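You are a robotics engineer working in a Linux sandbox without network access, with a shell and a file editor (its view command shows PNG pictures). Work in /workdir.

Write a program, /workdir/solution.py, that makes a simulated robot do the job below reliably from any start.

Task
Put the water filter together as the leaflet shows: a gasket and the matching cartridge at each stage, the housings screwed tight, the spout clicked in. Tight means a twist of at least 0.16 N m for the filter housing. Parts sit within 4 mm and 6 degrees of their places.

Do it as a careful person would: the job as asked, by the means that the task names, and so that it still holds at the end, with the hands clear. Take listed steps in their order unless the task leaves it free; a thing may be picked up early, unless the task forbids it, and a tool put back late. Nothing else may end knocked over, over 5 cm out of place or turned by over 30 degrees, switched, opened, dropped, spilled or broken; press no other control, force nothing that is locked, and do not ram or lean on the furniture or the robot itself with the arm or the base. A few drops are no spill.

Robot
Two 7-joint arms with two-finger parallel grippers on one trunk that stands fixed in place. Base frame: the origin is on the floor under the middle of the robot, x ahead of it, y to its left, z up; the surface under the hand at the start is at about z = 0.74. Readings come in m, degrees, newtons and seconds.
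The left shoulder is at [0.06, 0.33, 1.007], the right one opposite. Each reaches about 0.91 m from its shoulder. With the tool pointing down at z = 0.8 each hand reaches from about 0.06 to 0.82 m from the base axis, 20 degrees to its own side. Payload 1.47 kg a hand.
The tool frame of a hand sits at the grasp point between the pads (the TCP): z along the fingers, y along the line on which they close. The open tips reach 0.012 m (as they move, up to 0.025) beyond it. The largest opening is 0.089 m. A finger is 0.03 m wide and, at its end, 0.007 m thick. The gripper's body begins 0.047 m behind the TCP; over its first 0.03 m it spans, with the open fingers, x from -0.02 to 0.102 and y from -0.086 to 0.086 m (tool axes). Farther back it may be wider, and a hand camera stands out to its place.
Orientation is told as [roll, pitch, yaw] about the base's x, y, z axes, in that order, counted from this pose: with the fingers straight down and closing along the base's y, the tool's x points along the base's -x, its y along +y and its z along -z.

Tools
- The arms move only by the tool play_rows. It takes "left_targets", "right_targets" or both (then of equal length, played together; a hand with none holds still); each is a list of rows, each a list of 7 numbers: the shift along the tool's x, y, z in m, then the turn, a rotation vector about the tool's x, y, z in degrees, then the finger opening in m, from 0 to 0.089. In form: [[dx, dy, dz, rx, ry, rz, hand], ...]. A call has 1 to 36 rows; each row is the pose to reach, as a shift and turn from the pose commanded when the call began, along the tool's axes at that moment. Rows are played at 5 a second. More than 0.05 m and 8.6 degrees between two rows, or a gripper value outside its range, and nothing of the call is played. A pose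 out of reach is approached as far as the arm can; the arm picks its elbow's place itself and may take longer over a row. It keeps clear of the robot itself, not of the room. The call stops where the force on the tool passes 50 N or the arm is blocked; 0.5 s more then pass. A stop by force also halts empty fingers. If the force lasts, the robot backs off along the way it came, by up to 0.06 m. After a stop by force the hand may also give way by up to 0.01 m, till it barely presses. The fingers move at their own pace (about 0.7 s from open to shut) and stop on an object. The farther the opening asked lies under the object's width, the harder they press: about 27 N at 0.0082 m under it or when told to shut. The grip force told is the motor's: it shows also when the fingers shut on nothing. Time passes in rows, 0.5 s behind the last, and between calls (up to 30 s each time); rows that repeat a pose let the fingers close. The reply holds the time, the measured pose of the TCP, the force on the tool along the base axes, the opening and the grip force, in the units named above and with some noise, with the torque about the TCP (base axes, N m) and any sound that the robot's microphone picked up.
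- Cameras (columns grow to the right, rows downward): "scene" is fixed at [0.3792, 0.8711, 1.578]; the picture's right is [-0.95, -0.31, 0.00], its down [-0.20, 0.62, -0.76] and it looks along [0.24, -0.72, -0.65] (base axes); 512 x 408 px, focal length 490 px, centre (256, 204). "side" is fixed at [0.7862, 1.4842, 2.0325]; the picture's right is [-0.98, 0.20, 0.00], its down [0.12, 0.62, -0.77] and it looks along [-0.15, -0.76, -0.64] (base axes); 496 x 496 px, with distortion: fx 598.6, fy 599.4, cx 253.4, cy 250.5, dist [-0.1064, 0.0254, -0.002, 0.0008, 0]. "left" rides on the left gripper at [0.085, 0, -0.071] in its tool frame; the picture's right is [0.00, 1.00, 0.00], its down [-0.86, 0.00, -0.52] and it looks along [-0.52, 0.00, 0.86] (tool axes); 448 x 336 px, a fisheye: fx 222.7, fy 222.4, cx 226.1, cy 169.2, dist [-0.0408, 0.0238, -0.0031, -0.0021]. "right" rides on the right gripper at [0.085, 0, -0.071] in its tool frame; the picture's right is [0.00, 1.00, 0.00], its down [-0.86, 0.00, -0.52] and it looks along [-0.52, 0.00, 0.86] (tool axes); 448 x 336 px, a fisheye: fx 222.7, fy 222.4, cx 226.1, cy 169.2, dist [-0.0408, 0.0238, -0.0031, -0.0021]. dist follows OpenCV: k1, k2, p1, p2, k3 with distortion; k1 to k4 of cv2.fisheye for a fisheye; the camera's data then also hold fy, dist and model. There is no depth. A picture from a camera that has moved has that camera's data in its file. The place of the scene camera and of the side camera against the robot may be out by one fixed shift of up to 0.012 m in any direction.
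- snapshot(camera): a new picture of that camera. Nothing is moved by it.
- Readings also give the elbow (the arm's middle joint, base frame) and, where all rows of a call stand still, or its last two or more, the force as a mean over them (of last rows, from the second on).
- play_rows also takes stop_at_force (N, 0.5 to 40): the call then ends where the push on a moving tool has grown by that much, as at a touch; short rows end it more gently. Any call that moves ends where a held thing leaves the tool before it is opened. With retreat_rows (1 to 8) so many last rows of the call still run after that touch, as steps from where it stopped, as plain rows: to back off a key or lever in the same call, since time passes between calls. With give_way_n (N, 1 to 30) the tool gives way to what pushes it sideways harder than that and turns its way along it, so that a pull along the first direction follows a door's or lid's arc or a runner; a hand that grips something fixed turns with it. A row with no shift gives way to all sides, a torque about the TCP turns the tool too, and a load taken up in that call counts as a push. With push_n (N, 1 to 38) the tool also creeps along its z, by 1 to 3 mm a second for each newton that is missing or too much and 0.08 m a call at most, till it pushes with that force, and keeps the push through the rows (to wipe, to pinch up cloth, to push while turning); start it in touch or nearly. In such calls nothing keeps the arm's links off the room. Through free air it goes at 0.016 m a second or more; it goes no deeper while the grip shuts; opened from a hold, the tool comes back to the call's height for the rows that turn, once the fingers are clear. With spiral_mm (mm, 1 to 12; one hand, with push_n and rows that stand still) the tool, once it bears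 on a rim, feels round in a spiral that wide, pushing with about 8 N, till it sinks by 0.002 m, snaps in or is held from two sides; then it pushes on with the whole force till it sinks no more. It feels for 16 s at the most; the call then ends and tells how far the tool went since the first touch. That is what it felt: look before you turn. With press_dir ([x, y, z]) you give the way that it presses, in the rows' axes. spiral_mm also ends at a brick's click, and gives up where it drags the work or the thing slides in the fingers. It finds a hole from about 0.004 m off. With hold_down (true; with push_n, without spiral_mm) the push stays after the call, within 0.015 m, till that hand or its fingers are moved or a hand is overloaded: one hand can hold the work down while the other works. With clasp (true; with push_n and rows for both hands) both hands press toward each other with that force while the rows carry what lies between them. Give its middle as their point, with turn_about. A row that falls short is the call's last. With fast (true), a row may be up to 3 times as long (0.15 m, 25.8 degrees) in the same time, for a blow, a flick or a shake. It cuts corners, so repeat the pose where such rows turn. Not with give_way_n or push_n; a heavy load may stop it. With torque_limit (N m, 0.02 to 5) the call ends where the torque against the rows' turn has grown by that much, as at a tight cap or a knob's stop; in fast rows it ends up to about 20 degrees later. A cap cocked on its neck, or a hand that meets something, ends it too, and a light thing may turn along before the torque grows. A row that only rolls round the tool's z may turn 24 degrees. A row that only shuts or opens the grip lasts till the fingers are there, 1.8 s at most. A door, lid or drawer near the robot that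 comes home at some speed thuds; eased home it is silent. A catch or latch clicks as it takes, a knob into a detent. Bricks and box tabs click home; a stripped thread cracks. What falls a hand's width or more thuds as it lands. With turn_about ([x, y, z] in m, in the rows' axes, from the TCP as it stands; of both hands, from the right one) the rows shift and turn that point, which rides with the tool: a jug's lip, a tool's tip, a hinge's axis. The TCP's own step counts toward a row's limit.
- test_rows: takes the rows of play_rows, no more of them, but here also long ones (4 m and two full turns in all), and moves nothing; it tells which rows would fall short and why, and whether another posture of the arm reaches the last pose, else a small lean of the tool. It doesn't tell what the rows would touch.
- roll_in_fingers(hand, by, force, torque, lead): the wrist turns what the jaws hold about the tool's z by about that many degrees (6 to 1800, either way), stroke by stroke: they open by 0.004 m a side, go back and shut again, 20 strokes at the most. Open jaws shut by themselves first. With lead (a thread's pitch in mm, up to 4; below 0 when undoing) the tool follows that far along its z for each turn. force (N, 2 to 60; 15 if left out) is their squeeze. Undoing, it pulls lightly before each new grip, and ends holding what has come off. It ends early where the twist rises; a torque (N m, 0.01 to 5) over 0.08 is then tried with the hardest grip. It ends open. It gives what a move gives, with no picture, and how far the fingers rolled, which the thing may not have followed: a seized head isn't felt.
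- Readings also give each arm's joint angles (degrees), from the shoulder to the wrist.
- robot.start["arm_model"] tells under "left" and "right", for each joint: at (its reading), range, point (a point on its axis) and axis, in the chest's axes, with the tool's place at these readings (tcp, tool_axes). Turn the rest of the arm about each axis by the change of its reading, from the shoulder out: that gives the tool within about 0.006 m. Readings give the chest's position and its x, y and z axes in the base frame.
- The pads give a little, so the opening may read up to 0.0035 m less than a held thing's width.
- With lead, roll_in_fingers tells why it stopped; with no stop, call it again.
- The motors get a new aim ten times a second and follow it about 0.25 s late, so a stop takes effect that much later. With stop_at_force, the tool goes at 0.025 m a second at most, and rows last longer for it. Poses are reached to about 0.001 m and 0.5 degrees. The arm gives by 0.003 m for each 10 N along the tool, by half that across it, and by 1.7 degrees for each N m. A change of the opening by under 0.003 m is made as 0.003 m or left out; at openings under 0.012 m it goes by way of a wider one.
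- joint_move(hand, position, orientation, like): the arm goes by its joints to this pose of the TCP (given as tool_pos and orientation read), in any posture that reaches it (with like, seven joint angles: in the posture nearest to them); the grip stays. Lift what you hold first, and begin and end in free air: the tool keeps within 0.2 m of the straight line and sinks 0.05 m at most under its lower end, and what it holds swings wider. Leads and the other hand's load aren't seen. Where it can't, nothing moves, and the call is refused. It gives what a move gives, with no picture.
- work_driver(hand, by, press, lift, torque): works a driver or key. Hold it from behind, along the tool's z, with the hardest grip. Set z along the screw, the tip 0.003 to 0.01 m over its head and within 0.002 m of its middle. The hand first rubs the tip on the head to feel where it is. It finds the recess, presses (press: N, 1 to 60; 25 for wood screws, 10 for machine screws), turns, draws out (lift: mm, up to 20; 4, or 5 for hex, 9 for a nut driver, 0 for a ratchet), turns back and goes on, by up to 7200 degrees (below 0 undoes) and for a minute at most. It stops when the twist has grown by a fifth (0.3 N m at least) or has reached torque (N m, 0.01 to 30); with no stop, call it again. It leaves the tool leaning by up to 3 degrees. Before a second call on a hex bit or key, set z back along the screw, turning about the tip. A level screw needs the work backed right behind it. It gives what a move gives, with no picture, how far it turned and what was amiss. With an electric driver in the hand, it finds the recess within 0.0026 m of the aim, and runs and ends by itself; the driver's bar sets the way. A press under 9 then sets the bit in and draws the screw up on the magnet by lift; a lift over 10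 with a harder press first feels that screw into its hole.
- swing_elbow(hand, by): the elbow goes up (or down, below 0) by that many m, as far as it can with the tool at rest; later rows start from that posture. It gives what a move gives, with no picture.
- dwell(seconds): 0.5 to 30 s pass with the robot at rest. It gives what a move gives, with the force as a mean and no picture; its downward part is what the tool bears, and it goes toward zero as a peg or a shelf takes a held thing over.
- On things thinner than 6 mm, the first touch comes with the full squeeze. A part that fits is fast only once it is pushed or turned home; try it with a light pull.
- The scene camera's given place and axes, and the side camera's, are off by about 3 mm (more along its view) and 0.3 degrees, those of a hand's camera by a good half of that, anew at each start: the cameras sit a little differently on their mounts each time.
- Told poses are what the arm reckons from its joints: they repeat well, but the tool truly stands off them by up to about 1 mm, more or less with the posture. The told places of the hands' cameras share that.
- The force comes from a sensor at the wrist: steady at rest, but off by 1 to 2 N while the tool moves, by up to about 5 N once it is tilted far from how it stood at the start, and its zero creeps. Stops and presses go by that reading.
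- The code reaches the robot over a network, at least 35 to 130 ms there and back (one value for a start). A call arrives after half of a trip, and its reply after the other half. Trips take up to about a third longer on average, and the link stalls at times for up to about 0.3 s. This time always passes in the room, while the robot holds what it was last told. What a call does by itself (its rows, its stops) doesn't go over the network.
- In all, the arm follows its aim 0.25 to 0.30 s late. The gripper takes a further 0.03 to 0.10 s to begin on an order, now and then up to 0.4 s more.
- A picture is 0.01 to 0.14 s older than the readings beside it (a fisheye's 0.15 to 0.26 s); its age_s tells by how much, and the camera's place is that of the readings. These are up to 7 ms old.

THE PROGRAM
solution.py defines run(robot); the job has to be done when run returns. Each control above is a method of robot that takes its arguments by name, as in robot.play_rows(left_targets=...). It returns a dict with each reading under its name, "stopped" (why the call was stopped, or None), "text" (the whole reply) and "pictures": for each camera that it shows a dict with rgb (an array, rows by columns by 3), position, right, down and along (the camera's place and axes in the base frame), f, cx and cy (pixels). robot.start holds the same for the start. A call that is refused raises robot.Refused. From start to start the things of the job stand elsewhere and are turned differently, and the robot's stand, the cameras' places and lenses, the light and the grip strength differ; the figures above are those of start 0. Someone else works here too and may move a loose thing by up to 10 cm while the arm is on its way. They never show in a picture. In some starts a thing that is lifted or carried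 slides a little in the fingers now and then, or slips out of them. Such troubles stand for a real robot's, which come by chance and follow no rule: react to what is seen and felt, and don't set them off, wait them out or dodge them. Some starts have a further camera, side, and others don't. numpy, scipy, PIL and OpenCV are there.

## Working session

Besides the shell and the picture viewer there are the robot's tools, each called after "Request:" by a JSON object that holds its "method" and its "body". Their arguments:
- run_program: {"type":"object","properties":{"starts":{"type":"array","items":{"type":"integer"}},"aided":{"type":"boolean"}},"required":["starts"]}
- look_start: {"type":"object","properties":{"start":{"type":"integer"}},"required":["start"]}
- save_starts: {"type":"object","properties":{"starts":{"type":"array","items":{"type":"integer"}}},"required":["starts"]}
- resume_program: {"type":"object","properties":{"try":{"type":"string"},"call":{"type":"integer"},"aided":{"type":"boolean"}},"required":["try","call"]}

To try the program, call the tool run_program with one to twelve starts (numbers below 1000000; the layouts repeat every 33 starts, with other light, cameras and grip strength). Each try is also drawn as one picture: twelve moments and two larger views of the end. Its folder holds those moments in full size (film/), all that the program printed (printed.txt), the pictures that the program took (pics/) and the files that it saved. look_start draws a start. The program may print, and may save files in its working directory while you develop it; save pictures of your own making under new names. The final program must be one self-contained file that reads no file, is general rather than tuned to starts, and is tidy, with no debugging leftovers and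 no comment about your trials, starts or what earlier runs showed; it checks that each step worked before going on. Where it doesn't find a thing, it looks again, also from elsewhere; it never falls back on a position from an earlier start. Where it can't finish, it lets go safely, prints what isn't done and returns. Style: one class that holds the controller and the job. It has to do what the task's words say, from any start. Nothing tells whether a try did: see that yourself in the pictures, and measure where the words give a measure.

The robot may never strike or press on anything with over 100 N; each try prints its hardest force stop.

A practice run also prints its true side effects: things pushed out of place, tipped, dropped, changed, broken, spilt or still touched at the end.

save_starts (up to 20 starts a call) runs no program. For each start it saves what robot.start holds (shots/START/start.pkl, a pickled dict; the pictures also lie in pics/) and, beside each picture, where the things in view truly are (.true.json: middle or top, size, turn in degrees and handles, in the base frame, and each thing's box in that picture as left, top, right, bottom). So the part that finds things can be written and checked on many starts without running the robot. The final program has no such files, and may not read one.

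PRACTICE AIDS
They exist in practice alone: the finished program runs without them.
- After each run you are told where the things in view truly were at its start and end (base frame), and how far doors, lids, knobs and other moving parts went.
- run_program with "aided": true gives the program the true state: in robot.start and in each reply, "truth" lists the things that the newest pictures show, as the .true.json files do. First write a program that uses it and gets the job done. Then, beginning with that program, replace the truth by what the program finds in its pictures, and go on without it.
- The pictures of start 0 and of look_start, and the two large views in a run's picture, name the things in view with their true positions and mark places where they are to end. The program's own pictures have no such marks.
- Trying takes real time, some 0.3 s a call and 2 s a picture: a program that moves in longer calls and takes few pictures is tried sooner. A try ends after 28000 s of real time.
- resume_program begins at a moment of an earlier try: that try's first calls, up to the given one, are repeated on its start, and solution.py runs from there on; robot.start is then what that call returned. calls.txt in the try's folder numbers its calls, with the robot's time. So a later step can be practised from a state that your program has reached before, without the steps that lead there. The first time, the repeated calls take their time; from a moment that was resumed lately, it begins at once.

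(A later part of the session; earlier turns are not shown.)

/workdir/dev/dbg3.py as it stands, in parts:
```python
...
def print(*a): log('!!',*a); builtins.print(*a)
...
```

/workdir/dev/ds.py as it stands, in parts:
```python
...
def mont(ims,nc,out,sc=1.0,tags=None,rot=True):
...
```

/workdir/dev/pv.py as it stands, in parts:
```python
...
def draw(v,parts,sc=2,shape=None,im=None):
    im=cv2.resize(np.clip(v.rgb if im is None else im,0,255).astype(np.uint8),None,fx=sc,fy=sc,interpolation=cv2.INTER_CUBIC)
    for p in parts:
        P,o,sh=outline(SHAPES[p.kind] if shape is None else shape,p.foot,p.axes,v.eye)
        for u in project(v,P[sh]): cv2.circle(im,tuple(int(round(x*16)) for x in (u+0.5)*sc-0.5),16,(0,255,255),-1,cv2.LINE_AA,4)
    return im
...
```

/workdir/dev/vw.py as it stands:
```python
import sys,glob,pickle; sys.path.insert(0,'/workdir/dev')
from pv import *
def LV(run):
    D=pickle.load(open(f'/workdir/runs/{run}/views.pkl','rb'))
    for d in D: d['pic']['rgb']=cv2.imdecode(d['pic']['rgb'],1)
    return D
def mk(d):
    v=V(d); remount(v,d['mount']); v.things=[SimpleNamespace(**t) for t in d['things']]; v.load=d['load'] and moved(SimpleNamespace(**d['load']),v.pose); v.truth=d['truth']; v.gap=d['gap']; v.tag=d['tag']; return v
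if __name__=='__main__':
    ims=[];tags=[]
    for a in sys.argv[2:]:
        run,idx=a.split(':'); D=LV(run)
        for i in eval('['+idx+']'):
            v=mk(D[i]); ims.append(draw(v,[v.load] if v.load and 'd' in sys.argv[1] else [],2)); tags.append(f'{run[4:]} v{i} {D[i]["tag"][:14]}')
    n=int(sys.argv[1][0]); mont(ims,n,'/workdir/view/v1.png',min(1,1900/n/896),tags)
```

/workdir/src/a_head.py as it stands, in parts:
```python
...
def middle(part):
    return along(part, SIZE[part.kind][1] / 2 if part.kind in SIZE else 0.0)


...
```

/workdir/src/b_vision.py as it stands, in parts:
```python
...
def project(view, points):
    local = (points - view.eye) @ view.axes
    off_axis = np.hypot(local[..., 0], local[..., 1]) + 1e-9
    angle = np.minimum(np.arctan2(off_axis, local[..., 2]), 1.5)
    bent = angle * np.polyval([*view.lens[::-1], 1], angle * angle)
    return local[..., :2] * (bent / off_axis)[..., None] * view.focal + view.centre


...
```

Request:
{"method": "run_program", "body": {"starts": [0,17,30,41,45,51], "aided": true}}

```text
start 0: the program ran to its end; ended at 398 s after 297 calls; force stops 0; side effects: none; picture: runs/023_start0/film.png
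truly, at the start (base frame, m): rubber gasket middle [0.667, 0.41, 0.755], turned -85.0 degrees; sediment cartridge middle [0.775, 0.302, 0.791], turned 160.0 degrees; rubber gasket middle [0.675, 0.322, 0.755], turned -85.0 degrees; carbon cartridge middle [0.767, 0.243, 0.791], turned -85.0 degrees; rubber gasket middle [0.684, 0.235, 0.755], turned -85.0 degrees; mineral cartridge middle [0.756, 0.437, 0.791], turned -18.0 degrees; filter housing middle [0.745, -0.277, 0.804], turned -84.0 degrees; filter housing middle [0.754, -0.364, 0.804], turned -84.0 degrees; filter housing middle [0.689, -0.474, 0.804], turned -34.0 degrees; gooseneck spout middle [0.64, -0.332, 0.837], turned -84.0 degrees; filter base middle [0.645, -0.012, 0.772], turned -90.0 degrees; parts tray middle [0.724, -0.367, 0.759], turned -84.0 degrees
truly, at the end (base frame, m): rubber gasket middle [0.667, 0.41, 0.755], turned -85.0 degrees; sediment cartridge middle [0.775, 0.302, 0.791], turned 160.0 degrees; rubber gasket middle [0.675, 0.323, 0.755], turned -85.0 degrees; carbon cartridge middle [0.767, 0.243, 0.791], turned -85.0 degrees; rubber gasket middle [0.645, 0.018, 0.775], turned -39.0 degrees; mineral cartridge middle [0.756, 0.438, 0.791], turned -18.0 degrees; filter housing middle [0.745, -0.277, 0.804], turned -84.0 degrees; filter housing middle [0.754, -0.364, 0.804], turned -84.0 degrees; filter housing middle [0.689, -0.474, 0.804], turned -34.0 degrees; gooseneck spout middle [0.617, -0.146, 0.867], turned -89.0 degrees
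Trouble: the gasket is not seen to sit in its place.
Trouble: the gasket slipped out of the fingers.
Trouble: the gasket slipped out of the fingers.
Trouble: the gasket slipped out of the fingers.
Trouble: the gasket slipped out of the fingers.
The water filter is put together.

start 17: the program ran to its end; ended at 387 s after 326 calls; force stops 0; side effects: none; picture: runs/023_start17/film.png
truly, at the start (base frame, m): rubber gasket middle [0.663, 0.304, 0.755], turned -90.0 degrees; sediment cartridge middle [0.728, 0.213, 0.791], turned 10.0 degrees; rubber gasket middle [0.663, 0.216, 0.755], turned -90.0 degrees; carbon cartridge middle [0.747, 0.128, 0.791], turned -90.0 degrees; rubber gasket middle [0.663, 0.128, 0.755], turned -90.0 degrees; mineral cartridge middle [0.732, 0.274, 0.791], turned -4.0 degrees; filter housing middle [0.756, -0.365, 0.804], turned -95.0 degrees; filter housing middle [0.749, -0.453, 0.804], turned -95.0 degrees; filter housing middle [0.741, -0.541, 0.804], turned -95.0 degrees; gooseneck spout middle [0.643, -0.4, 0.837], turned -95.0 degrees; parts tray middle [0.705, 0.216, 0.746], turned -90.0 degrees; filter base middle [0.645, -0.112, 0.772], turned -90.0 degrees
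truly, at the end (base frame, m): rubber gasket middle [0.663, 0.305, 0.755], turned -90.0 degrees; sediment cartridge middle [0.728, 0.214, 0.791], turned 10.0 degrees; rubber gasket middle [0.663, 0.217, 0.755], turned -90.0 degrees; carbon cartridge middle [0.746, 0.129, 0.791], turned -90.0 degrees; rubber gasket middle [0.645, -0.082, 0.775], turned -39.0 degrees; mineral cartridge middle [0.732, 0.275, 0.791], turned -4.0 degrees; filter housing middle [0.756, -0.365, 0.804], turned -95.0 degrees; filter housing middle [0.749, -0.453, 0.804], turned -95.0 degrees; filter housing middle [0.741, -0.541, 0.804], turned -95.0 degrees; gooseneck spout middle [0.618, -0.246, 0.867], turned -90.0 degrees
Trouble: the gasket is not seen to sit in its place.
Trouble: the gasket slipped out of the fingers.
Trouble: the right arm was stopped: stopped in row 4 (right hand): the held thing left the tool; the commanded pose is now the measured one.
Trouble: the gasket slipped out of the fingers.
Trouble: the gasket slipped out of the fingers.
Trouble: the gasket slipped out of the fingers.
Trouble: the gasket slipped out of the fingers.
The water filter is put together.

start 30: the program ran to its end; ended at 326 s after 254 calls; force stops 0; side effects: none; picture: runs/023_start30/film.png
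truly, at the start (base frame, m): rubber gasket middle [0.667, 0.439, 0.755], turned -92.0 degrees; sediment cartridge middle [0.749, 0.349, 0.791], turned -92.0 degrees; rubber gasket middle [0.665, 0.351, 0.755], turned -92.0 degrees; carbon cartridge middle [0.746, 0.261, 0.791], turned -92.0 degrees; rubber gasket middle [0.662, 0.263, 0.755], turned -92.0 degrees; mineral cartridge middle [0.772, 0.457, 0.791], turned 129.0 degrees; filter housing middle [0.717, -0.29, 0.773], turned -60.0 degrees; filter housing middle [0.744, -0.378, 0.804], turned -80.0 degrees; filter housing middle [0.712, -0.47, 0.773], turned -13.0 degrees; gooseneck spout middle [0.628, -0.354, 0.837], turned -80.0 degrees; filter base middle [0.645, -0.012, 0.772], turned -90.0 degrees; parts tray middle [0.707, 0.35, 0.746], turned -92.0 degrees
truly, at the end (base frame, m): rubber gasket middle [0.667, 0.439, 0.755], turned -92.0 degrees; sediment cartridge middle [0.749, 0.349, 0.791], turned -92.0 degrees; rubber gasket middle [0.665, 0.351, 0.755], turned -92.0 degrees; carbon cartridge middle [0.746, 0.261, 0.791], turned -92.0 degrees; rubber gasket middle [0.645, 0.018, 0.775], turned -96.0 degrees; mineral cartridge middle [0.772, 0.457, 0.791], turned 129.0 degrees; filter housing middle [0.717, -0.29, 0.773], turned -60.0 degrees; filter housing middle [0.744, -0.378, 0.804], turned -80.0 degrees; filter housing middle [0.711, -0.47, 0.773], turned -105.0 degrees; gooseneck spout middle [0.534, -0.159, 0.767], turned 19.0 degrees
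Trouble: the gasket is not seen to sit in its place.
Trouble: the gasket slipped out of the fingers.
Trouble: the gasket slipped out of the fingers.
Trouble: the spout is not seen to sit in its place.
Trouble: there is no way to take the spout.
Trouble: there is no way to take the spout.
Trouble: there is no way to take the spout.
Trouble: there is no way to take the spout.
Trouble: there is no way to take the spout.
Trouble: there is no way to take the spout.
Trouble: there is no way to take the spout.
Not done: click the spout in.

start 41: the program ran to its end; ended at 406 s after 316 calls; force stops 0; side effects: none; picture: runs/023_start41/film.png
truly, at the start (base frame, m): rubber gasket middle [0.692, 0.515, 0.755], turned -99.0 degrees; sediment cartridge middle [0.755, 0.39, 0.791], turned -148.0 degrees; rubber gasket middle [0.678, 0.429, 0.755], turned -99.0 degrees; carbon cartridge middle [0.746, 0.328, 0.791], turned -99.0 degrees; rubber gasket middle [0.663, 0.342, 0.755], turned -99.0 degrees; mineral cartridge middle [0.775, 0.502, 0.791], turned -99.0 degrees; filter housing middle [0.75, -0.16, 0.804], turned -94.0 degrees; filter housing middle [0.744, -0.248, 0.804], turned -94.0 degrees; filter housing middle [0.737, -0.336, 0.804], turned -94.0 degrees; gooseneck spout middle [0.637, -0.196, 0.837], turned -94.0 degrees; filter base middle [0.645, 0.088, 0.772], turned -90.0 degrees; parts tray middle [0.714, -0.246, 0.759], turned -94.0 degrees
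truly, at the end (base frame, m): rubber gasket middle [0.692, 0.515, 0.755], turned -99.0 degrees; sediment cartridge middle [0.756, 0.39, 0.791], turned -148.0 degrees; rubber gasket middle [0.678, 0.429, 0.755], turned -99.0 degrees; carbon cartridge middle [0.746, 0.328, 0.791], turned -99.0 degrees; rubber gasket middle [0.642, 0.114, 0.775], turned -105.0 degrees; mineral cartridge middle [0.775, 0.502, 0.791], turned -99.0 degrees; filter housing middle [0.75, -0.16, 0.804], turned -94.0 degrees; filter housing middle [0.744, -0.248, 0.804], turned -94.0 degrees; filter housing middle [0.737, -0.336, 0.804], turned -94.0 degrees; gooseneck spout middle [0.613, -0.051, 0.867], turned -88.0 degrees
Trouble: the gasket is not seen to sit in its place.
Trouble: the gasket slipped out of the fingers.
Trouble: the gasket slipped out of the fingers.
Trouble: the gasket slipped out of the fingers.
Trouble: the spout doesn't click in.
Trouble: the spout doesn't click in.
The water filter is put together.

start 45: the program ran to its end; ended at 296 s after 235 calls; force stops 0; side effects: none; picture: runs/023_start45/film.png
truly, at the start (base frame, m): rubber gasket middle [0.67, 0.37, 0.755], turned -92.0 degrees; sediment cartridge middle [0.732, 0.303, 0.791], turned 145.0 degrees; rubber gasket middle [0.667, 0.282, 0.755], turned -92.0 degrees; carbon cartridge middle [0.751, 0.214, 0.791], turned 136.0 degrees; rubber gasket middle [0.663, 0.195, 0.755], turned -92.0 degrees; mineral cartridge middle [0.764, 0.383, 0.791], turned -87.0 degrees; filter housing middle [0.745, -0.293, 0.804], turned -179.0 degrees; filter housing middle [0.735, -0.391, 0.804], turned -90.0 degrees; filter housing middle [0.735, -0.479, 0.804], turned -90.0 degrees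; gooseneck spout middle [0.625, -0.347, 0.837], turned -90.0 degrees
truly, at the end (base frame, m): rubber gasket middle [0.67, 0.37, 0.755], turned -92.0 degrees; sediment cartridge middle [0.732, 0.303, 0.791], turned 145.0 degrees; rubber gasket middle [0.667, 0.282, 0.755], turned -92.0 degrees; carbon cartridge middle [0.751, 0.214, 0.791], turned 137.0 degrees; rubber gasket middle [0.646, -0.031, 0.775], turned -78.0 degrees; mineral cartridge middle [0.764, 0.383, 0.791], turned -87.0 degrees; filter housing middle [0.745, -0.293, 0.804], turned -179.0 degrees; filter housing middle [0.735, -0.391, 0.804], turned -90.0 degrees; filter housing middle [0.735, -0.479, 0.804], turned -90.0 degrees; gooseneck spout middle [0.617, -0.196, 0.867], turned -89.0 degrees
Trouble: the gasket is not seen to sit in its place.
Trouble: the left arm was stopped: stopped in row 3 (left hand): the held thing left the tool; the commanded pose is now the measured one.
Trouble: the gasket slipped out of the fingers.
Trouble: the gasket slipped out of the fingers.
The water filter is put together.

start 51: the program ran to its end; ended at 394 s after 314 calls; force stops 0; side effects: none; picture: runs/023_start51/film.png
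truly, at the start (base frame, m): rubber gasket middle [0.653, 0.351, 0.755], turned -89.0 degrees; sediment cartridge middle [0.749, 0.289, 0.791], turned 94.0 degrees; rubber gasket middle [0.654, 0.263, 0.755], turned -89.0 degrees; carbon cartridge middle [0.725, 0.192, 0.791], turned 52.0 degrees; rubber gasket middle [0.656, 0.175, 0.755], turned -89.0 degrees; mineral cartridge middle [0.737, 0.352, 0.791], turned -89.0 degrees; filter housing middle [0.747, -0.324, 0.804], turned -87.0 degrees; filter housing middle [0.753, -0.412, 0.804], turned -87.0 degrees; filter housing middle [0.713, -0.513, 0.773], turned -1.0 degrees; gooseneck spout middle [0.64, -0.375, 0.837], turned -86.0 degrees; parts tray middle [0.696, 0.264, 0.746], turned -89.0 degrees; filter base middle [0.645, -0.062, 0.772], turned -90.0 degrees
truly, at the end (base frame, m): rubber gasket middle [0.653, 0.351, 0.755], turned -89.0 degrees; sediment cartridge middle [0.749, 0.289, 0.791], turned 94.0 degrees; rubber gasket middle [0.654, 0.263, 0.755], turned -89.0 degrees; carbon cartridge middle [0.725, 0.192, 0.791], turned 52.0 degrees; rubber gasket middle [0.643, -0.035, 0.775], turned -61.0 degrees; mineral cartridge middle [0.737, 0.352, 0.791], turned -89.0 degrees; filter housing middle [0.747, -0.324, 0.804], turned -87.0 degrees; filter housing middle [0.753, -0.412, 0.804], turned -87.0 degrees; filter housing middle [0.712, -0.513, 0.773], turned -93.0 degrees; gooseneck spout middle [0.614, -0.199, 0.867], turned -90.0 degrees
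Trouble: the gasket is not seen to sit in its place.
Trouble: the gasket slipped out of the fingers.
Trouble: the spout doesn't go into its socket.
Trouble: the spout doesn't click in.
The water filter is put together.
```

```bash
cd /workdir && for s in 0 30; do echo == $s; awk '/fit_gasket/{f=1} f' runs/023_start$s/log.txt | grep -v "tray OK\|sediment OK\|carbon OK\|mineral OK\|housing OK" | cut -c1-175; done
```

```text
== 0
81/57 fit_gasket(1,) cpu 5
     v19 gasket OK 1 ev 0.99 0.90 0.99 [683.2 235.0 755.0] err [-0.8 -0.0 -0.0] tilt 0.0/0
     v20 gasket OK 1 ev 0.99 0.90 0.99 [682.5 234.9 755.0] err [-1.5 -0.1 -0.0] tilt 0.0/0
   92/67 grip left gasket lean 0 twist 14 gap 0.0328 2.4 miss [0.8 -0.3 1.5] Fz 2.5
     v21 base OK 1 ev 0.83 0.92 0.83 [644.0 -12.1 740.0] err [-1.0 -0.1 0.0] tilt 0.0/0 yaw 0.1/0.0
   105/77 lower to [807.3] got [643.4 17.9 806.8] F [0.2, 0.0, -0.2] gap 0.0328 2.8 lean 0 twist 28
    z [805.9] 0.0328 1.8
    z [804.9] 0.0328 2.5
    z [803.8] 0.0448 26.9
    z [802.7] 0.0548 26.9
    z [801.8] 0.0548 27.0
    z [800.8] 0.0548 27.2
    z [799.7] 0.0548 26.6
    z [798.7] 0.0548 26.4
    z [797.6] 0.0548 27.1
    z [796.9] 0.0548 26.9
     v22 gasket OK 1 ev 0.81 0.93 0.98 [643.8 18.4 797.9] err [-1.2 0.4 -1.1] tilt 0.5/0
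     in hand change [0.2 0.4 1.0] [-0.2 -0.5 -0. ]
   HANG 147.59999999999127 0.00619999999999709 0.0548
     v23 gasket OK 1 ev 0.97 0.92 0.99 [640.4 20.5 782.1] err [0.4 -0.5 -1.9] tilt 17.2/20
!! Trouble: the gasket is not seen to sit in its place.
     v25 gasket OK 2 ev 0.95 0.84 0.99 [640.3 20.9 782.4] err [0.3 -0.1 -1.6] tilt 17.0/20
   135/102 scan (0,) {}
     v28 gasket OK 3 ev 0.99 0.89 0.99 [640.1 19.9 782.7] err [0.1 -1.1 -1.3] tilt 16.8/20
     v29 gasket OK 1 ev 0.90 0.84 0.99 [640.3 21.7 782.7] err [0.3 0.7 -1.3] tilt 16.8/20
     v30 gasket OK 1 ev 0.84 0.63 0.98 [639.7 22.1 782.7] err [-0.3 1.1 -1.3] tilt 16.8/20
   167/128 grip left gasket lean 8 twist 191 gap 0.0568 27.2 miss [0.3 -1.0 0.3] Fz 0.4
   170/131 play_rows STOP stopped in row 3 (left hand): the held thing left the tool; the commanded pose is now the measured one
!! Trouble: the gasket slipped out of the fingers.
     v32 gasket OK 2 ev 0.85 0.97 0.93 [644.6 18.7 781.0] err [-0.4 -0.3 -1.0] tilt 12.9/13
   189/141 scan (0,) {}
     v35 gasket OK 3 ev 0.85 0.94 0.95 [644.8 18.2 779.7] err [-0.2 -0.8 -2.3] tilt 14.9/13
     v36 gasket OK 1 ev 0.71 0.94 0.86 [644.7 19.0 779.7] err [-0.3 -0.0 -2.3] tilt 14.9/13
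     v37 gasket OK 1 ev 0.63 0.83 0.90 [644.6 19.0 779.7] err [-0.4 -0.0 -2.3] tilt 14.9/13
   223/167 grip left gasket lean 2 twist 117 gap 0.0556 27.2 miss [-0.6 0.1 -0.3] Fz 0.0
   226/170 play_rows STOP stopped in row 3 (left hand): the held thing left the tool; the commanded pose is now the measured one
!! Trouble: the gasket slipped out of the fingers.
     v39 gasket OK 2 ev 0.96 0.86 0.99 [640.2 15.7 783.4] err [0.2 0.7 -0.6] tilt 15.9/19
   237/178 scan (0,) {}
     v42 gasket OK 3 ev 0.95 0.80 0.98 [641.0 15.0 782.6] err [1.0 0.0 -1.4] tilt 17.9/19
     v43 gasket OK 1 ev 0.99 0.86 0.99 [640.5 15.2 782.6] err [0.5 0.2 -1.4] tilt 17.9/19
     v44 gasket OK 1 ev 0.79 0.86 0.98 [640.5 15.0 782.6] err [0.5 0.0 -1.4] tilt 17.9/19
   265/202 grip right gasket lean 9 twist 193 gap 0.0556 27.4 miss [-0.2 -0.2 0.6] Fz 0.4
   268/205 play_rows STOP stopped in row 4 (right hand): the held thing left the tool; the commanded pose is now the measured one
!! Trouble: the gasket slipped out of the fingers.
     v46 gasket OK 2 ev 0.89 0.94 0.95 [645.3 14.9 783.3] err [-0.7 0.9 -0.7] tilt 17.8/18
   283/215 scan (0,) {}
   293/219 STRAIGHTEN right J[110, 44, -142, 133, 25, 85, -63] J[-15, -32, 0, 134, 0, 78, -36]
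     v49 gasket OK 3 ev 0.84 0.95 0.93 [645.5 14.5 783.1] err [-0.5 0.5 -0.9] tilt 17.7/18
     v50 gasket OK 1 ev 0.82 0.98 0.98 [646.1 14.2 783.1] err [0.1 0.2 -0.9] tilt 17.7/18
     v51 gasket OK 1 ev 0.75 0.98 0.94 [645.9 14.3 783.0] err [-0.1 0.3 -1.0] tilt 17.7/18
   318/241 grip right gasket lean 2 twist 266 gap 0.056 26.9 miss [-0.1 -0.8 -0.2] Fz 0.3
   321/244 play_rows STOP stopped in row 6 (right hand): the held thing left the tool; the commanded pose is now the measured one
!! Trouble: the gasket slipped out of the fingers.
     v53 gasket OK 2 ev 0.73 0.91 0.81 [645.0 18.5 774.9] err [-0.0 0.5 -0.1] tilt 0.6/0
336/254 fit_spout() cpu 13
     v54 spout OK 1 ev 0.99 0.80 0.53 [667.9 -329.0 836.5] err [0.1 -0.2 -1.1] tilt 1.3/2 yaw 6.6/6.0
     v55 spout OK 1 ev 0.99 0.72 0.55 [667.9 -329.4 836.5] err [0.1 -0.8 -1.1] tilt 1.3/2 yaw 7.0/6.0
   355/269 grip right spout lean 1 twist 186 gap 0.0088 27.1 miss [-0.1 -0.1 -0.0] Fz 0.5
     v57 spout OK 1 ev 0.65 0.65 0.59 [524.2 -150.1 861.2] err [-0.8 -1.0 0.8] tilt 0.8/1 yaw -0.2/-1.0
     in hand change [0.0 -0.0 -2.5] [ 0.   0.6 -0. ]
     v58 base OK 1 ev 0.93 0.98 0.98 [644.3 -12.1 740.0] err [-0.7 -0.1 0.0] tilt 0.0/0 yaw 0.1/0.0
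   383/288 lower to [769.0] got [644.8 -145.6 775.9] F [-0.5, 0.1, 0.4] gap 0.0088 26.7 lean 0 twist 162
   384/289 play_rows ['heard: snap']
     pushed [648.9 -144.9 774.8] [-5.2, -2.8, 18.0] ['stopped', 'text', 'time_s', 'chest position', 'chest axes', 'truth', 'pictures', 'arm_model', 'taken', 'heard']
     pull [0.0 0.0 5.4] [648.7 -145.0 774.8] [-4.5, -1.5, 11.8]
     pull [0.0 0.0 1.5] [648.7 -145.0 774.8] [-3.3, -1.9, 9.2]
     pull [-0.0 -0.0 -1.5] [648.7 -144.9 774.8] [-4.1, -2.3, 11.8]
     v59 spout OK 1 ev 0.99 0.73 0.56 [644.5 -146.0 867.0] err [-0.5 -0.5 0.0] tilt 0.4/0 yaw 1.0/1.0
393/295 clear_hands() cpu 13
!! The water filter is put together.
397/297 real 562
== 30
71/55 fit_gasket(1,) cpu 6
     v19 gasket OK 1 ev 0.99 0.90 0.99 [661.3 263.8 755.0] err [-0.7 0.8 0.0] tilt 0.0/0
     v20 gasket OK 1 ev 0.99 0.87 0.99 [661.0 263.5 755.0] err [-1.0 0.5 -0.0] tilt 0.0/0
   85/68 grip left gasket lean 0 twist 4 gap 0.0328 2.4 miss [0.6 -0.0 2.1] Fz 3.3
     v21 base OK 1 ev 0.83 0.95 0.85 [644.7 -12.3 740.0] err [-0.3 -0.3 0.0] tilt 0.0/0 yaw 0.1/0.0
   98/78 lower to [807.3] got [644.0 17.3 807.3] F [-0.1, -0.3, 0.1] gap 0.0328 2.5 lean 0 twist 28
    z [806.5] 0.0328 2.3
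    z [805.4] 0.0328 2.8
    z [804.3] 0.0451 27.4
    z [803.5] 0.0543 26.1
    z [802.3] 0.0548 26.2
    z [801.5] 0.0548 26.5
    z [800.3] 0.0548 26.1
    z [799.2] 0.0548 25.9
    z [798.1] 0.0548 25.7
    z [797.1] 0.0548 25.9
     v22 gasket OK 1 ev 0.79 0.91 0.98 [644.1 17.1 798.3] err [-0.9 0.1 0.3] tilt 0.2/0
     in hand change [-0.1 -0.4 0.8] [0.  0.1 0. ]
   HANG 251.59999999999127 0.00619999999999709 0.0548
     v23 gasket OK 1 ev 0.90 0.93 0.99 [645.0 12.1 781.4] err [1.0 0.1 -2.6] tilt 16.2/19
!! Trouble: the gasket is not seen to sit in its place.
     v25 gasket OK 2 ev 0.92 0.94 0.99 [644.0 12.3 783.1] err [-0.0 0.3 -0.9] tilt 18.3/19
   126/103 scan (0,) {}
     v28 gasket OK 3 ev 0.90 0.91 0.99 [643.8 11.6 782.1] err [-0.2 -0.4 -1.9] tilt 18.6/19
     v29 gasket OK 1 ev 0.93 0.88 0.99 [643.9 11.9 782.1] err [-0.1 -0.1 -1.9] tilt 18.6/19
     v30 gasket OK 1 ev 0.78 0.91 0.98 [643.4 12.3 782.2] err [-0.6 0.3 -1.8] tilt 18.6/19
   153/127 grip right gasket lean 3 twist 238 gap 0.0552 25.5 miss [-0.2 0.0 0.3] Fz 1.2
   156/130 play_rows STOP stopped in row 3 (right hand): the held thing left the tool; the commanded pose is now the measured one
!! Trouble: the gasket slipped out of the fingers.
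     v32 gasket OK 2 ev 0.81 0.87 0.87 [649.1 16.7 782.2] err [0.1 -0.3 -1.8] tilt 18.1/18
   170/140 scan (0,) {}
     v35 gasket OK 3 ev 0.82 0.93 0.94 [648.2 16.3 783.0] err [-0.8 -0.7 -1.0] tilt 18.0/18
     v36 gasket OK 1 ev 0.82 0.97 0.98 [649.0 16.9 783.0] err [-0.0 -0.1 -1.0] tilt 18.0/18
     v37 gasket OK 1 ev 0.77 0.88 0.98 [646.9 16.0 783.0] err [-2.1 -1.0 -1.0] tilt 18.0/18
   197/164 grip right gasket lean 1 twist 312 gap 0.0563 26.3 miss [0.5 0.1 -0.6] Fz 0.0
   200/167 play_rows STOP stopped in row 3 (right hand): the held thing left the tool; the commanded pose is now the measured one
!! Trouble: the gasket slipped out of the fingers.
     v39 gasket OK 2 ev 0.68 0.92 0.82 [645.1 17.1 775.2] err [0.1 -0.9 0.2] tilt 1.2/0
214/177 fit_spout() cpu 10
     v40 spout OK 1 ev 0.99 0.52 0.60 [655.2 -348.9 836.4] err [-0.2 -0.6 -1.2] tilt 1.4/2 yaw 11.8/10.0
     v41 spout OK 1 ev 0.99 0.75 0.66 [655.2 -348.9 836.4] err [-0.2 -0.2 -1.2] tilt 1.5/2 yaw 10.9/10.0
   233/192 grip right spout lean 1 twist 192 gap 0.0088 26.2 miss [-0.7 0.2 0.4] Fz 0.2
     v43 spout OK 1 ev 0.73 0.71 0.46 [526.2 -150.4 850.0] err [1.2 -0.4 9.3] tilt 1.3/1 yaw 0.1/0.0
     in hand change [3.7 0.0 8.6] [-0.   1.6  0. ]
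     v44 base OK 1 ev 0.93 0.95 0.97 [644.7 -12.4 740.0] err [-0.3 -0.4 0.0] tilt 0.0/0 yaw 0.1/0.0
   263/216 lower to [769.0] got [647.1 -144.7 787.4] F [0.3, 0.3, 0.8] gap 0.0088 26.7 lean 0 twist 162
   271/222 lower to [769.0] got [646.6 -145.7 787.1] F [0.6, 0.5, 0.1] gap 0.0088 26.3 lean 1 twist 162
   280/228 lower to [769.0] got [643.3 -145.1 771.8] F [0.2, 0.4, 0.1] gap 0.0088 26.1 lean 1 twist 162
     pushed [649.7 -143.4 771.5] [-0.4, 0.0, 18.0] ['stopped', 'text', 'time_s', 'chest position', 'chest axes', 'truth', 'pictures', 'arm_model', 'taken']
     pull [0.0 0.0 5.4] [649.8 -143.6 771.6] [1.4, 0.2, 11.2]
     pull [0.0 0.0 1.5] [649.5 -143.7 771.5] [1.7, 0.1, 8.8]
     pull [-0.0 -0.0 -1.5] [649.6 -143.6 771.6] [1.6, 0.2, 11.6]
     v45 spout NO 1 ev 0.99 0.16 -0.01 [644.3 -146.2 867.6] err [82.3 12.9 100.7] tilt 3.7/105 yaw -0.2/109.0
!! Trouble: the spout is not seen to sit in its place.
     v47 spout NO 2 ev 0.99 0.12 0.01 [644.1 -147.4 868.0] err [82.1 11.5 100.6] tilt 1.0/105 yaw 0.1/109.0
   304/242 scan (0,) {}
     v50 spout NO 3 ev 0.99 0.28 0.10 [645.1 -144.7 867.0] err [83.1 13.8 100.0] tilt 0.1/105 yaw 0.9/109.0
     v50 spout NO 3 ev 0.99 0.34 0.44 [543.6 -202.0 748.0] err [6.4 -15.2 -19.0] tilt 90.1/105 yaw -83.3/109.0
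     v50 spout OK 3 ev 0.99 0.68 0.37 [854.6 64.6 748.2] err [348.5 226.2 -18.9] tilt 89.6/105 yaw -174.7/109.0
!! Trouble: there is no way to take the spout.
!! Trouble: there is no way to take the spout.
!! Trouble: there is no way to take the spout.
!! Trouble: there is no way to take the spout.
!! Trouble: there is no way to take the spout.
!! Trouble: there is no way to take the spout.
!! Trouble: there is no way to take the spout.
320/252 clear_hands() cpu 13
!! Not done: click the spout in.
326/254 real 470
```

```bash
cd /workdir && for s in 17 41 45 51; do echo == $s; awk '/fit_spout/{f=1} f' runs/023_start$s/log.txt | cut -c1-150 | sed 's/lean 0 twist.*//; s/\[.time_s.*//; s/gap 0.*//' ; done
```

```text
== 17
325/281 fit_spout() cpu 14
     v62 spout OK 1 ev 0.99 0.71 0.53 [671.0 -401.7 836.7] err [0.1 0.7 -0.8] tilt 1.1/2 yaw -5.0/-5.0
     v63 spout OK 1 ev 0.99 0.64 0.52 [670.9 -403.0 836.7] err [0.0 -0.3 -0.8] tilt 1.0/2 yaw -5.6/-5.0
   343/295 grip right spout lean 1 twist 181 
     v65 spout OK 1 ev 0.73 0.44 0.60 [520.0 -220.4 859.6] err [-4.0 0.6 -1.5] tilt 2.2/1 yaw -0.1/0.0
     in hand change [-0.6 -0.0 -1.0] [0.  2.3 0. ]
     v66 base OK 1 ev 0.91 0.98 0.98 [644.8 -111.6 740.0] err [-0.2 0.4 0.0] tilt 0.0/0 yaw 0.1/0.0
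   374/317 lower to [769.0] got [644.4 -245.1 775.2] F [0.0, 0.0, 0.5] 
   375/318 play_rows ['heard: snap']
     pushed [648.8 -244.4 773.5] [-6.3, -0.9, 18.5] ['stopped', 'text', 'time_s', 'chest position', 'chest axes', 'truth', 'pictures', 'arm_model', 't
     pull [0.0 0.0 5.5] [648.8 -244.4 773.4] [-3.6, 0.0, 10.8]
     pull [0.0 0.0 1.5] [648.8 -244.7 773.5] [-3.2, -0.5, 8.4]
     pull [-0.0 -0.0 -1.5] [648.6 -244.7 773.5] [-4.1, -0.8, 11.2]
     v67 spout OK 1 ev 0.99 0.77 0.72 [645.1 -245.3 867.0] err [-0.9 0.6 0.0] tilt 0.1/0 yaw 0.2/0.0
383/324 clear_hands() cpu 15
!! The water filter is put together.
386/326 real 551
== 41
274/209 fit_spout() cpu 10
     v47 spout OK 1 ev 0.99 0.75 0.47 [664.4 -197.3 836.7] err [-0.5 0.8 -0.8] tilt 1.2/2 yaw -4.3/-4.0
     v48 spout OK 1 ev 0.99 0.67 0.55 [664.4 -197.7 836.7] err [-0.5 0.4 -0.8] tilt 1.2/2 yaw -4.3/-4.0
   291/224 grip right spout lean 1 twist 163 
     v50 spout OK 1 ev 0.65 0.68 0.51 [526.3 -79.1 860.1] err [0.3 1.0 0.4] tilt 1.3/1 yaw -0.3/0.0
     in hand change [1.8 -0.0 -1.3] [ 0.   0.9 -0. ]
     v51 base OK 1 ev 0.93 0.98 0.98 [643.3 88.4 740.0] err [-1.7 0.4 0.0] tilt 0.0/0 yaw 0.3/0.0
   321/248 lower to [769.0] got [645.4 -45.3 775.7] F [0.0, -0.2, 0.3] 
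   322/249 play_rows ['heard: snap']
     pushed [648.4 -44.9 774.3] [-7.0, -5.5, 18.5] ['stopped', 'text', 'time_s', 'chest position', 'chest axes', 'truth', 'pictures', 'arm_model', 'ta
     pull [0.0 0.0 5.5] [648.2 -44.9 774.2] [-4.1, -3.7, 10.8]
     pull [0.0 0.0 1.5] [648.1 -44.9 774.2] [-3.5, -3.5, 9.6]
     pull [-0.0 -0.0 -1.5] [648.3 -44.8 774.3] [-4.7, -3.9, 11.0]
     pushed [652.1 -44.8 761.5] [-2.8, -4.9, 20.1] ['stopped', 'text', 'time_s', 'chest position', 'chest axes', 'truth', 'pictures', 'arm_model', 'ta
     pull [0.0 0.0 6.0] [652.1 -45.1 761.5] [0.3, -2.9, 12.0]
     pull [0.0 0.0 1.5] [652.1 -45.1 761.5] [0.9, -2.6, 10.7]
     pull [-0.0 -0.0 -1.5] [651.8 -45.1 761.4] [0.4, -3.0, 12.2]
!! Trouble: the spout doesn't click in.
   333/257 play_rows ['heard: pop']
     v53 spout OK 1 ev 0.66 0.63 0.32 [522.0 -79.7 860.1] err [1.0 0.2 -12.2] tilt 0.5/1 yaw 0.1/1.0
     in hand change [-1.0 0.0 -1.1] [-0.   0.7  0. ]
     v54 base OK 1 ev 0.93 0.98 0.98 [641.3 85.1 740.0] err [-0.7 1.1 0.0] tilt 0.0/0 yaw -0.4/-1.0
   358/279 lower to [769.0] got [639.7 -47.1 778.4] F [-0.3, 0.0, -0.1] 
     pushed [645.4 -45.9 777.8] [-0.9, -1.5, 18.3] ['stopped', 'text', 'time_s', 'chest position', 'chest axes', 'truth', 'pictures', 'arm_model', 'ta
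     pull [0.0 0.0 5.5] [645.9 -46.2 777.8] [0.8, -0.8, 10.8]
     pull [0.0 0.0 1.5] [645.5 -46.4 778.0] [1.1, -0.1, 9.4]
     pull [-0.0 -0.0 -1.5] [645.5 -46.2 778.0] [1.3, -0.4, 10.7]
     pushed [649.7 -46.5 768.8] [1.8, -2.2, 22.4] ['stopped', 'text', 'time_s', 'chest position', 'chest axes', 'truth', 'pictures', 'arm_model', 'tak
     pull [0.0 0.0 6.7] [648.4 -46.4 768.9] [2.5, -1.5, 14.7]
     pull [0.0 0.0 1.5] [648.2 -46.4 768.9] [2.2, -1.0, 13.6]
     pull [-0.0 -0.0 -1.5] [648.1 -46.3 768.9] [2.0, -1.6, 14.9]
!! Trouble: the spout doesn't click in.
     v56 spout OK 1 ev 0.65 0.54 0.14 [521.7 -80.2 859.2] err [-0.2 1.0 -21.2] tilt 3.2/4 yaw -0.3/2.0
     in hand change [-8.3 0.0 -0.1] [-0. -3. -0.]
     v57 base OK 1 ev 0.93 0.95 0.95 [641.0 84.9 740.0] err [-1.0 0.9 0.0] tilt 0.0/0 yaw -0.3/-1.0
   392/307 lower to [769.0] got [639.8 -48.5 769.3] F [0.0, -0.5, -0.8] 
     pushed [644.2 -48.4 754.0] [-1.2, -2.8, 14.7] ['stopped', 'text', 'time_s', 'chest position', 'chest axes', 'truth', 'pictures', 'arm_model', 'ta
   395/309 play_rows ['heard: snap']
     pull [0.0 0.0 4.4] [642.4 -49.2 752.7] [-4.2, -4.7, 9.3]
     pull [0.0 0.0 1.5] [642.0 -49.2 752.7] [-3.5, -3.6, 7.1]
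     pull [-0.0 -0.0 -1.5] [642.0 -49.2 752.7] [-4.3, -4.2, 9.6]
     v58 spout OK 1 ev 0.99 0.64 0.66 [639.9 -48.6 867.3] err [-1.1 2.0 0.2] tilt 0.8/0 yaw 0.8/2.0
402/314 clear_hands() cpu 12
!! The water filter is put together.
406/316 real 597
== 45
233/188 fit_spout() cpu 9
     v41 spout OK 1 ev 0.99 0.70 0.52 [653.6 -347.0 836.4] err [0.6 -0.5 -1.3] tilt 1.6/2 yaw 1.0/0.0
     v42 spout OK 1 ev 0.99 0.68 0.47 [653.6 -347.0 836.4] err [0.6 -0.3 -1.3] tilt 1.7/2 yaw 0.5/0.0
   251/202 grip right spout lean 1 twist 181 
     v44 spout OK 1 ev 0.66 0.83 0.43 [526.5 -220.2 860.3] err [2.5 -0.2 -1.1] tilt 0.8/0 yaw 0.1/0.0
     in hand change [2.6 -0.0 -1.1] [ 0.   0.7 -0. ]
     v45 base OK 1 ev 0.96 0.96 0.95 [645.5 -61.7 740.0] err [0.5 0.3 0.0] tilt 0.0/0 yaw 0.2/0.0
   283/226 lower to [769.0] got [646.6 -194.8 774.6] F [-0.2, -0.4, 0.0] 
   285/227 play_rows ['heard: snap']
     pushed [650.5 -194.8 773.1] [-6.7, -3.9, 18.1] ['stopped', 'text', 'time_s', 'chest position', 'chest axes', 'truth', 'pictures', 'arm_model', 't
     pull [0.0 0.0 5.4] [650.2 -194.8 773.0] [-4.2, -3.0, 11.2]
     pull [0.0 0.0 1.5] [650.2 -195.1 773.1] [-3.5, -2.3, 8.7]
     pull [-0.0 -0.0 -1.5] [650.2 -195.1 773.0] [-4.0, -3.2, 11.2]
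     v46 spout OK 1 ev 0.99 0.69 0.65 [646.0 -195.3 867.0] err [1.0 0.3 0.0] tilt 0.1/0 yaw 0.8/1.0
293/233 clear_hands() cpu 9
!! The water filter is put together.
296/235 real 413
== 51
172/140 fit_spout() cpu 7
     v33 spout OK 1 ev 0.99 0.84 0.52 [668.7 -374.8 836.5] err [0.8 -1.5 -1.4] tilt 1.9/2 yaw 3.6/4.0
     v34 spout OK 1 ev 0.99 0.79 0.52 [668.8 -374.9 836.5] err [0.8 -2.0 -1.4] tilt 1.9/2 yaw 4.4/4.0
   191/154 grip right spout lean 1 twist 188 
     v36 spout OK 1 ev 0.70 0.48 0.68 [526.2 -221.0 860.9] err [1.3 -1.2 -0.5] tilt 3.0/1 yaw 0.4/0.0
     in hand change [6.4 -0.0 -2.9] [ 0.   3.2 -0. ]
     v37 base OK 1 ev 0.93 0.98 0.98 [645.6 -62.9 740.0] err [0.6 -0.9 0.0] tilt 0.0/0 yaw 0.1/0.0
   220/177 lower to [769.0] got [645.9 -195.6 791.2] F [-0.3, 0.0, -0.2] 
   228/183 lower to [769.0] got [647.5 -195.3 791.2] F [-0.1, 0.0, 0.6] 
   232/186 lower to [769.0] got [644.7 -196.8 791.3] F [0.0, -0.1, 0.0] 
   237/190 lower to [769.0] got [646.4 -194.6 791.4] F [0.1, -0.1, 0.0] 
   244/196 lower to [769.0] got [646.1 -196.4 791.2] F [-0.3, 0.0, 0.0] 
   252/202 lower to [769.0] got [646.2 -196.2 791.2] F [-0.4, 0.1, -0.2] 
   259/208 lower to [769.0] got [646.4 -196.1 791.0] F [-0.4, 0.0, -0.1] 
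   267/214 lower to [769.0] got [648.4 -195.3 791.1] F [-0.4, -0.3, 0.1] 
   274/220 lower to [769.0] got [643.1 -195.1 791.4] F [-0.2, 0.0, -0.2] 
   281/226 lower to [769.0] got [648.1 -195.0 791.2] F [-0.3, 0.1, 0.0] 
   289/232 lower to [769.0] got [644.3 -198.4 791.4] F [0.1, -0.1, 0.0] 
   296/238 lower to [769.0] got [644.4 -194.4 791.3] F [-0.2, 0.0, 0.0] 
   304/244 lower to [769.0] got [648.6 -198.8 791.1] F [-0.1, 0.2, 0.0] 
!! Trouble: the spout doesn't go into its socket.
     v39 spout OK 1 ev 0.67 0.78 0.70 [525.6 -220.3 860.7] err [3.7 -0.4 3.2] tilt 3.1/4 yaw 0.1/0.0
     in hand change [-3.8 -0.0 -1.7] [ 0.1 -3.1 -0. ]
     v40 base OK 1 ev 0.93 0.98 0.98 [645.9 -63.1 740.0] err [0.9 -1.1 0.0] tilt 0.0/0 yaw 0.2/0.0
   330/268 lower to [769.0] got [645.3 -196.0 793.1] F [-0.5, 0.2, -0.3] 
   339/274 lower to [769.0] got [647.6 -195.9 778.2] F [0.1, 0.1, 0.3] 
   340/275 play_rows ['heard: snap']
     pushed [650.5 -195.5 777.3] [-6.8, -2.1, 18.9] ['stopped', 'text', 'time_s', 'chest position', 'chest axes', 'truth', 'pictures', 'arm_model', 't
     pull [0.0 0.0 5.7] [650.4 -195.5 777.3] [-2.8, -0.9, 10.0]
     pull [0.0 0.0 1.5] [650.5 -195.5 777.3] [-2.0, -0.6, 8.8]
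     pull [-0.0 -0.0 -1.5] [650.5 -195.5 777.3] [-2.8, -0.8, 10.1]
     pushed [654.4 -195.7 764.5] [-2.3, -0.9, 20.0] ['stopped', 'text', 'time_s', 'chest position', 'chest axes', 'truth', 'pictures', 'arm_model', 't
     pull [0.0 0.0 6.0] [652.6 -195.5 764.2] [-1.8, -0.8, 12.0]
     pull [0.0 0.0 1.5] [652.6 -195.5 764.2] [-0.6, -0.8, 10.5]
     pull [-0.0 -0.0 -1.5] [652.3 -195.5 764.2] [-1.2, -0.6, 11.9]
!! Trouble: the spout doesn't click in.
   352/283 play_rows ['heard: pop']
     v42 spout OK 1 ev 0.66 0.46 0.63 [521.3 -220.4 862.5] err [1.3 -0.5 -5.1] tilt 0.8/1 yaw 0.2/0.0
     in hand change [-5.0 -0.0 -4.0] [ 0.  -0.7 -0. ]
     v43 base OK 1 ev 0.98 0.93 0.93 [643.6 -66.1 740.0] err [0.6 -1.1 0.0] tilt 0.0/0 yaw -0.4/-1.0
   380/305 lower to [769.0] got [643.4 -199.5 769.7] F [-0.5, 0.3, 0.7] 
   382/306 play_rows ['heard: snap']
     pushed [647.0 -198.8 768.3] [-5.3, -1.0, 18.3] ['stopped', 'text', 'time_s', 'chest position', 'chest axes', 'truth', 'pictures', 'arm_model', 't
     pull [0.0 0.0 5.5] [647.0 -198.8 768.3] [-2.0, 0.1, 11.3]
     pull [0.0 0.0 1.5] [646.5 -198.9 768.3] [-3.0, -0.7, 9.2]
     pull [-0.0 -0.0 -1.5] [646.5 -199.2 768.3] [-3.4, -0.9, 10.4]
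     v44 spout OK 1 ev 0.99 0.68 0.68 [642.7 -199.6 867.0] err [0.7 -0.6 -0.0] tilt 0.1/0 yaw 0.1/0.0
390/312 clear_hands() cpu 9
!! The water filter is put together.
394/314 real 593
```

```bash
cd /workdir && cat > dev/s1.py <<'EOF'
from vw import *
ims=[];tags=[]
for run,i in (('0',57),('17',65),('30',43),('41',50),('45',44),('51',36)):
    D=LV('023_start'+run); d=D[i]; v=mk(d); p=SimpleNamespace(**d['oload'])
    u=(project(v,middle(p))*4).astype(int); im=draw(v,[],4)
    ims.append(im[max(0,u[1]-330):u[1]+330,u[0]-190:u[0]+130][:660]); tags.append(run); print(u/4, ims[-1].shape)
mont(ims,6,'/workdir/view/v1.png',1,tags)
EOF
cd dev && python3 s1.py
```

```text
[226.  126.5] (660, 320, 3)
[226.25 124.75] (660, 320, 3)
[225.5  125.75] (660, 320, 3)
[223.75 125.25] (660, 320, 3)
[225.25 125.75] (660, 320, 3)
[225.25 124.5 ] (660, 320, 3)
```

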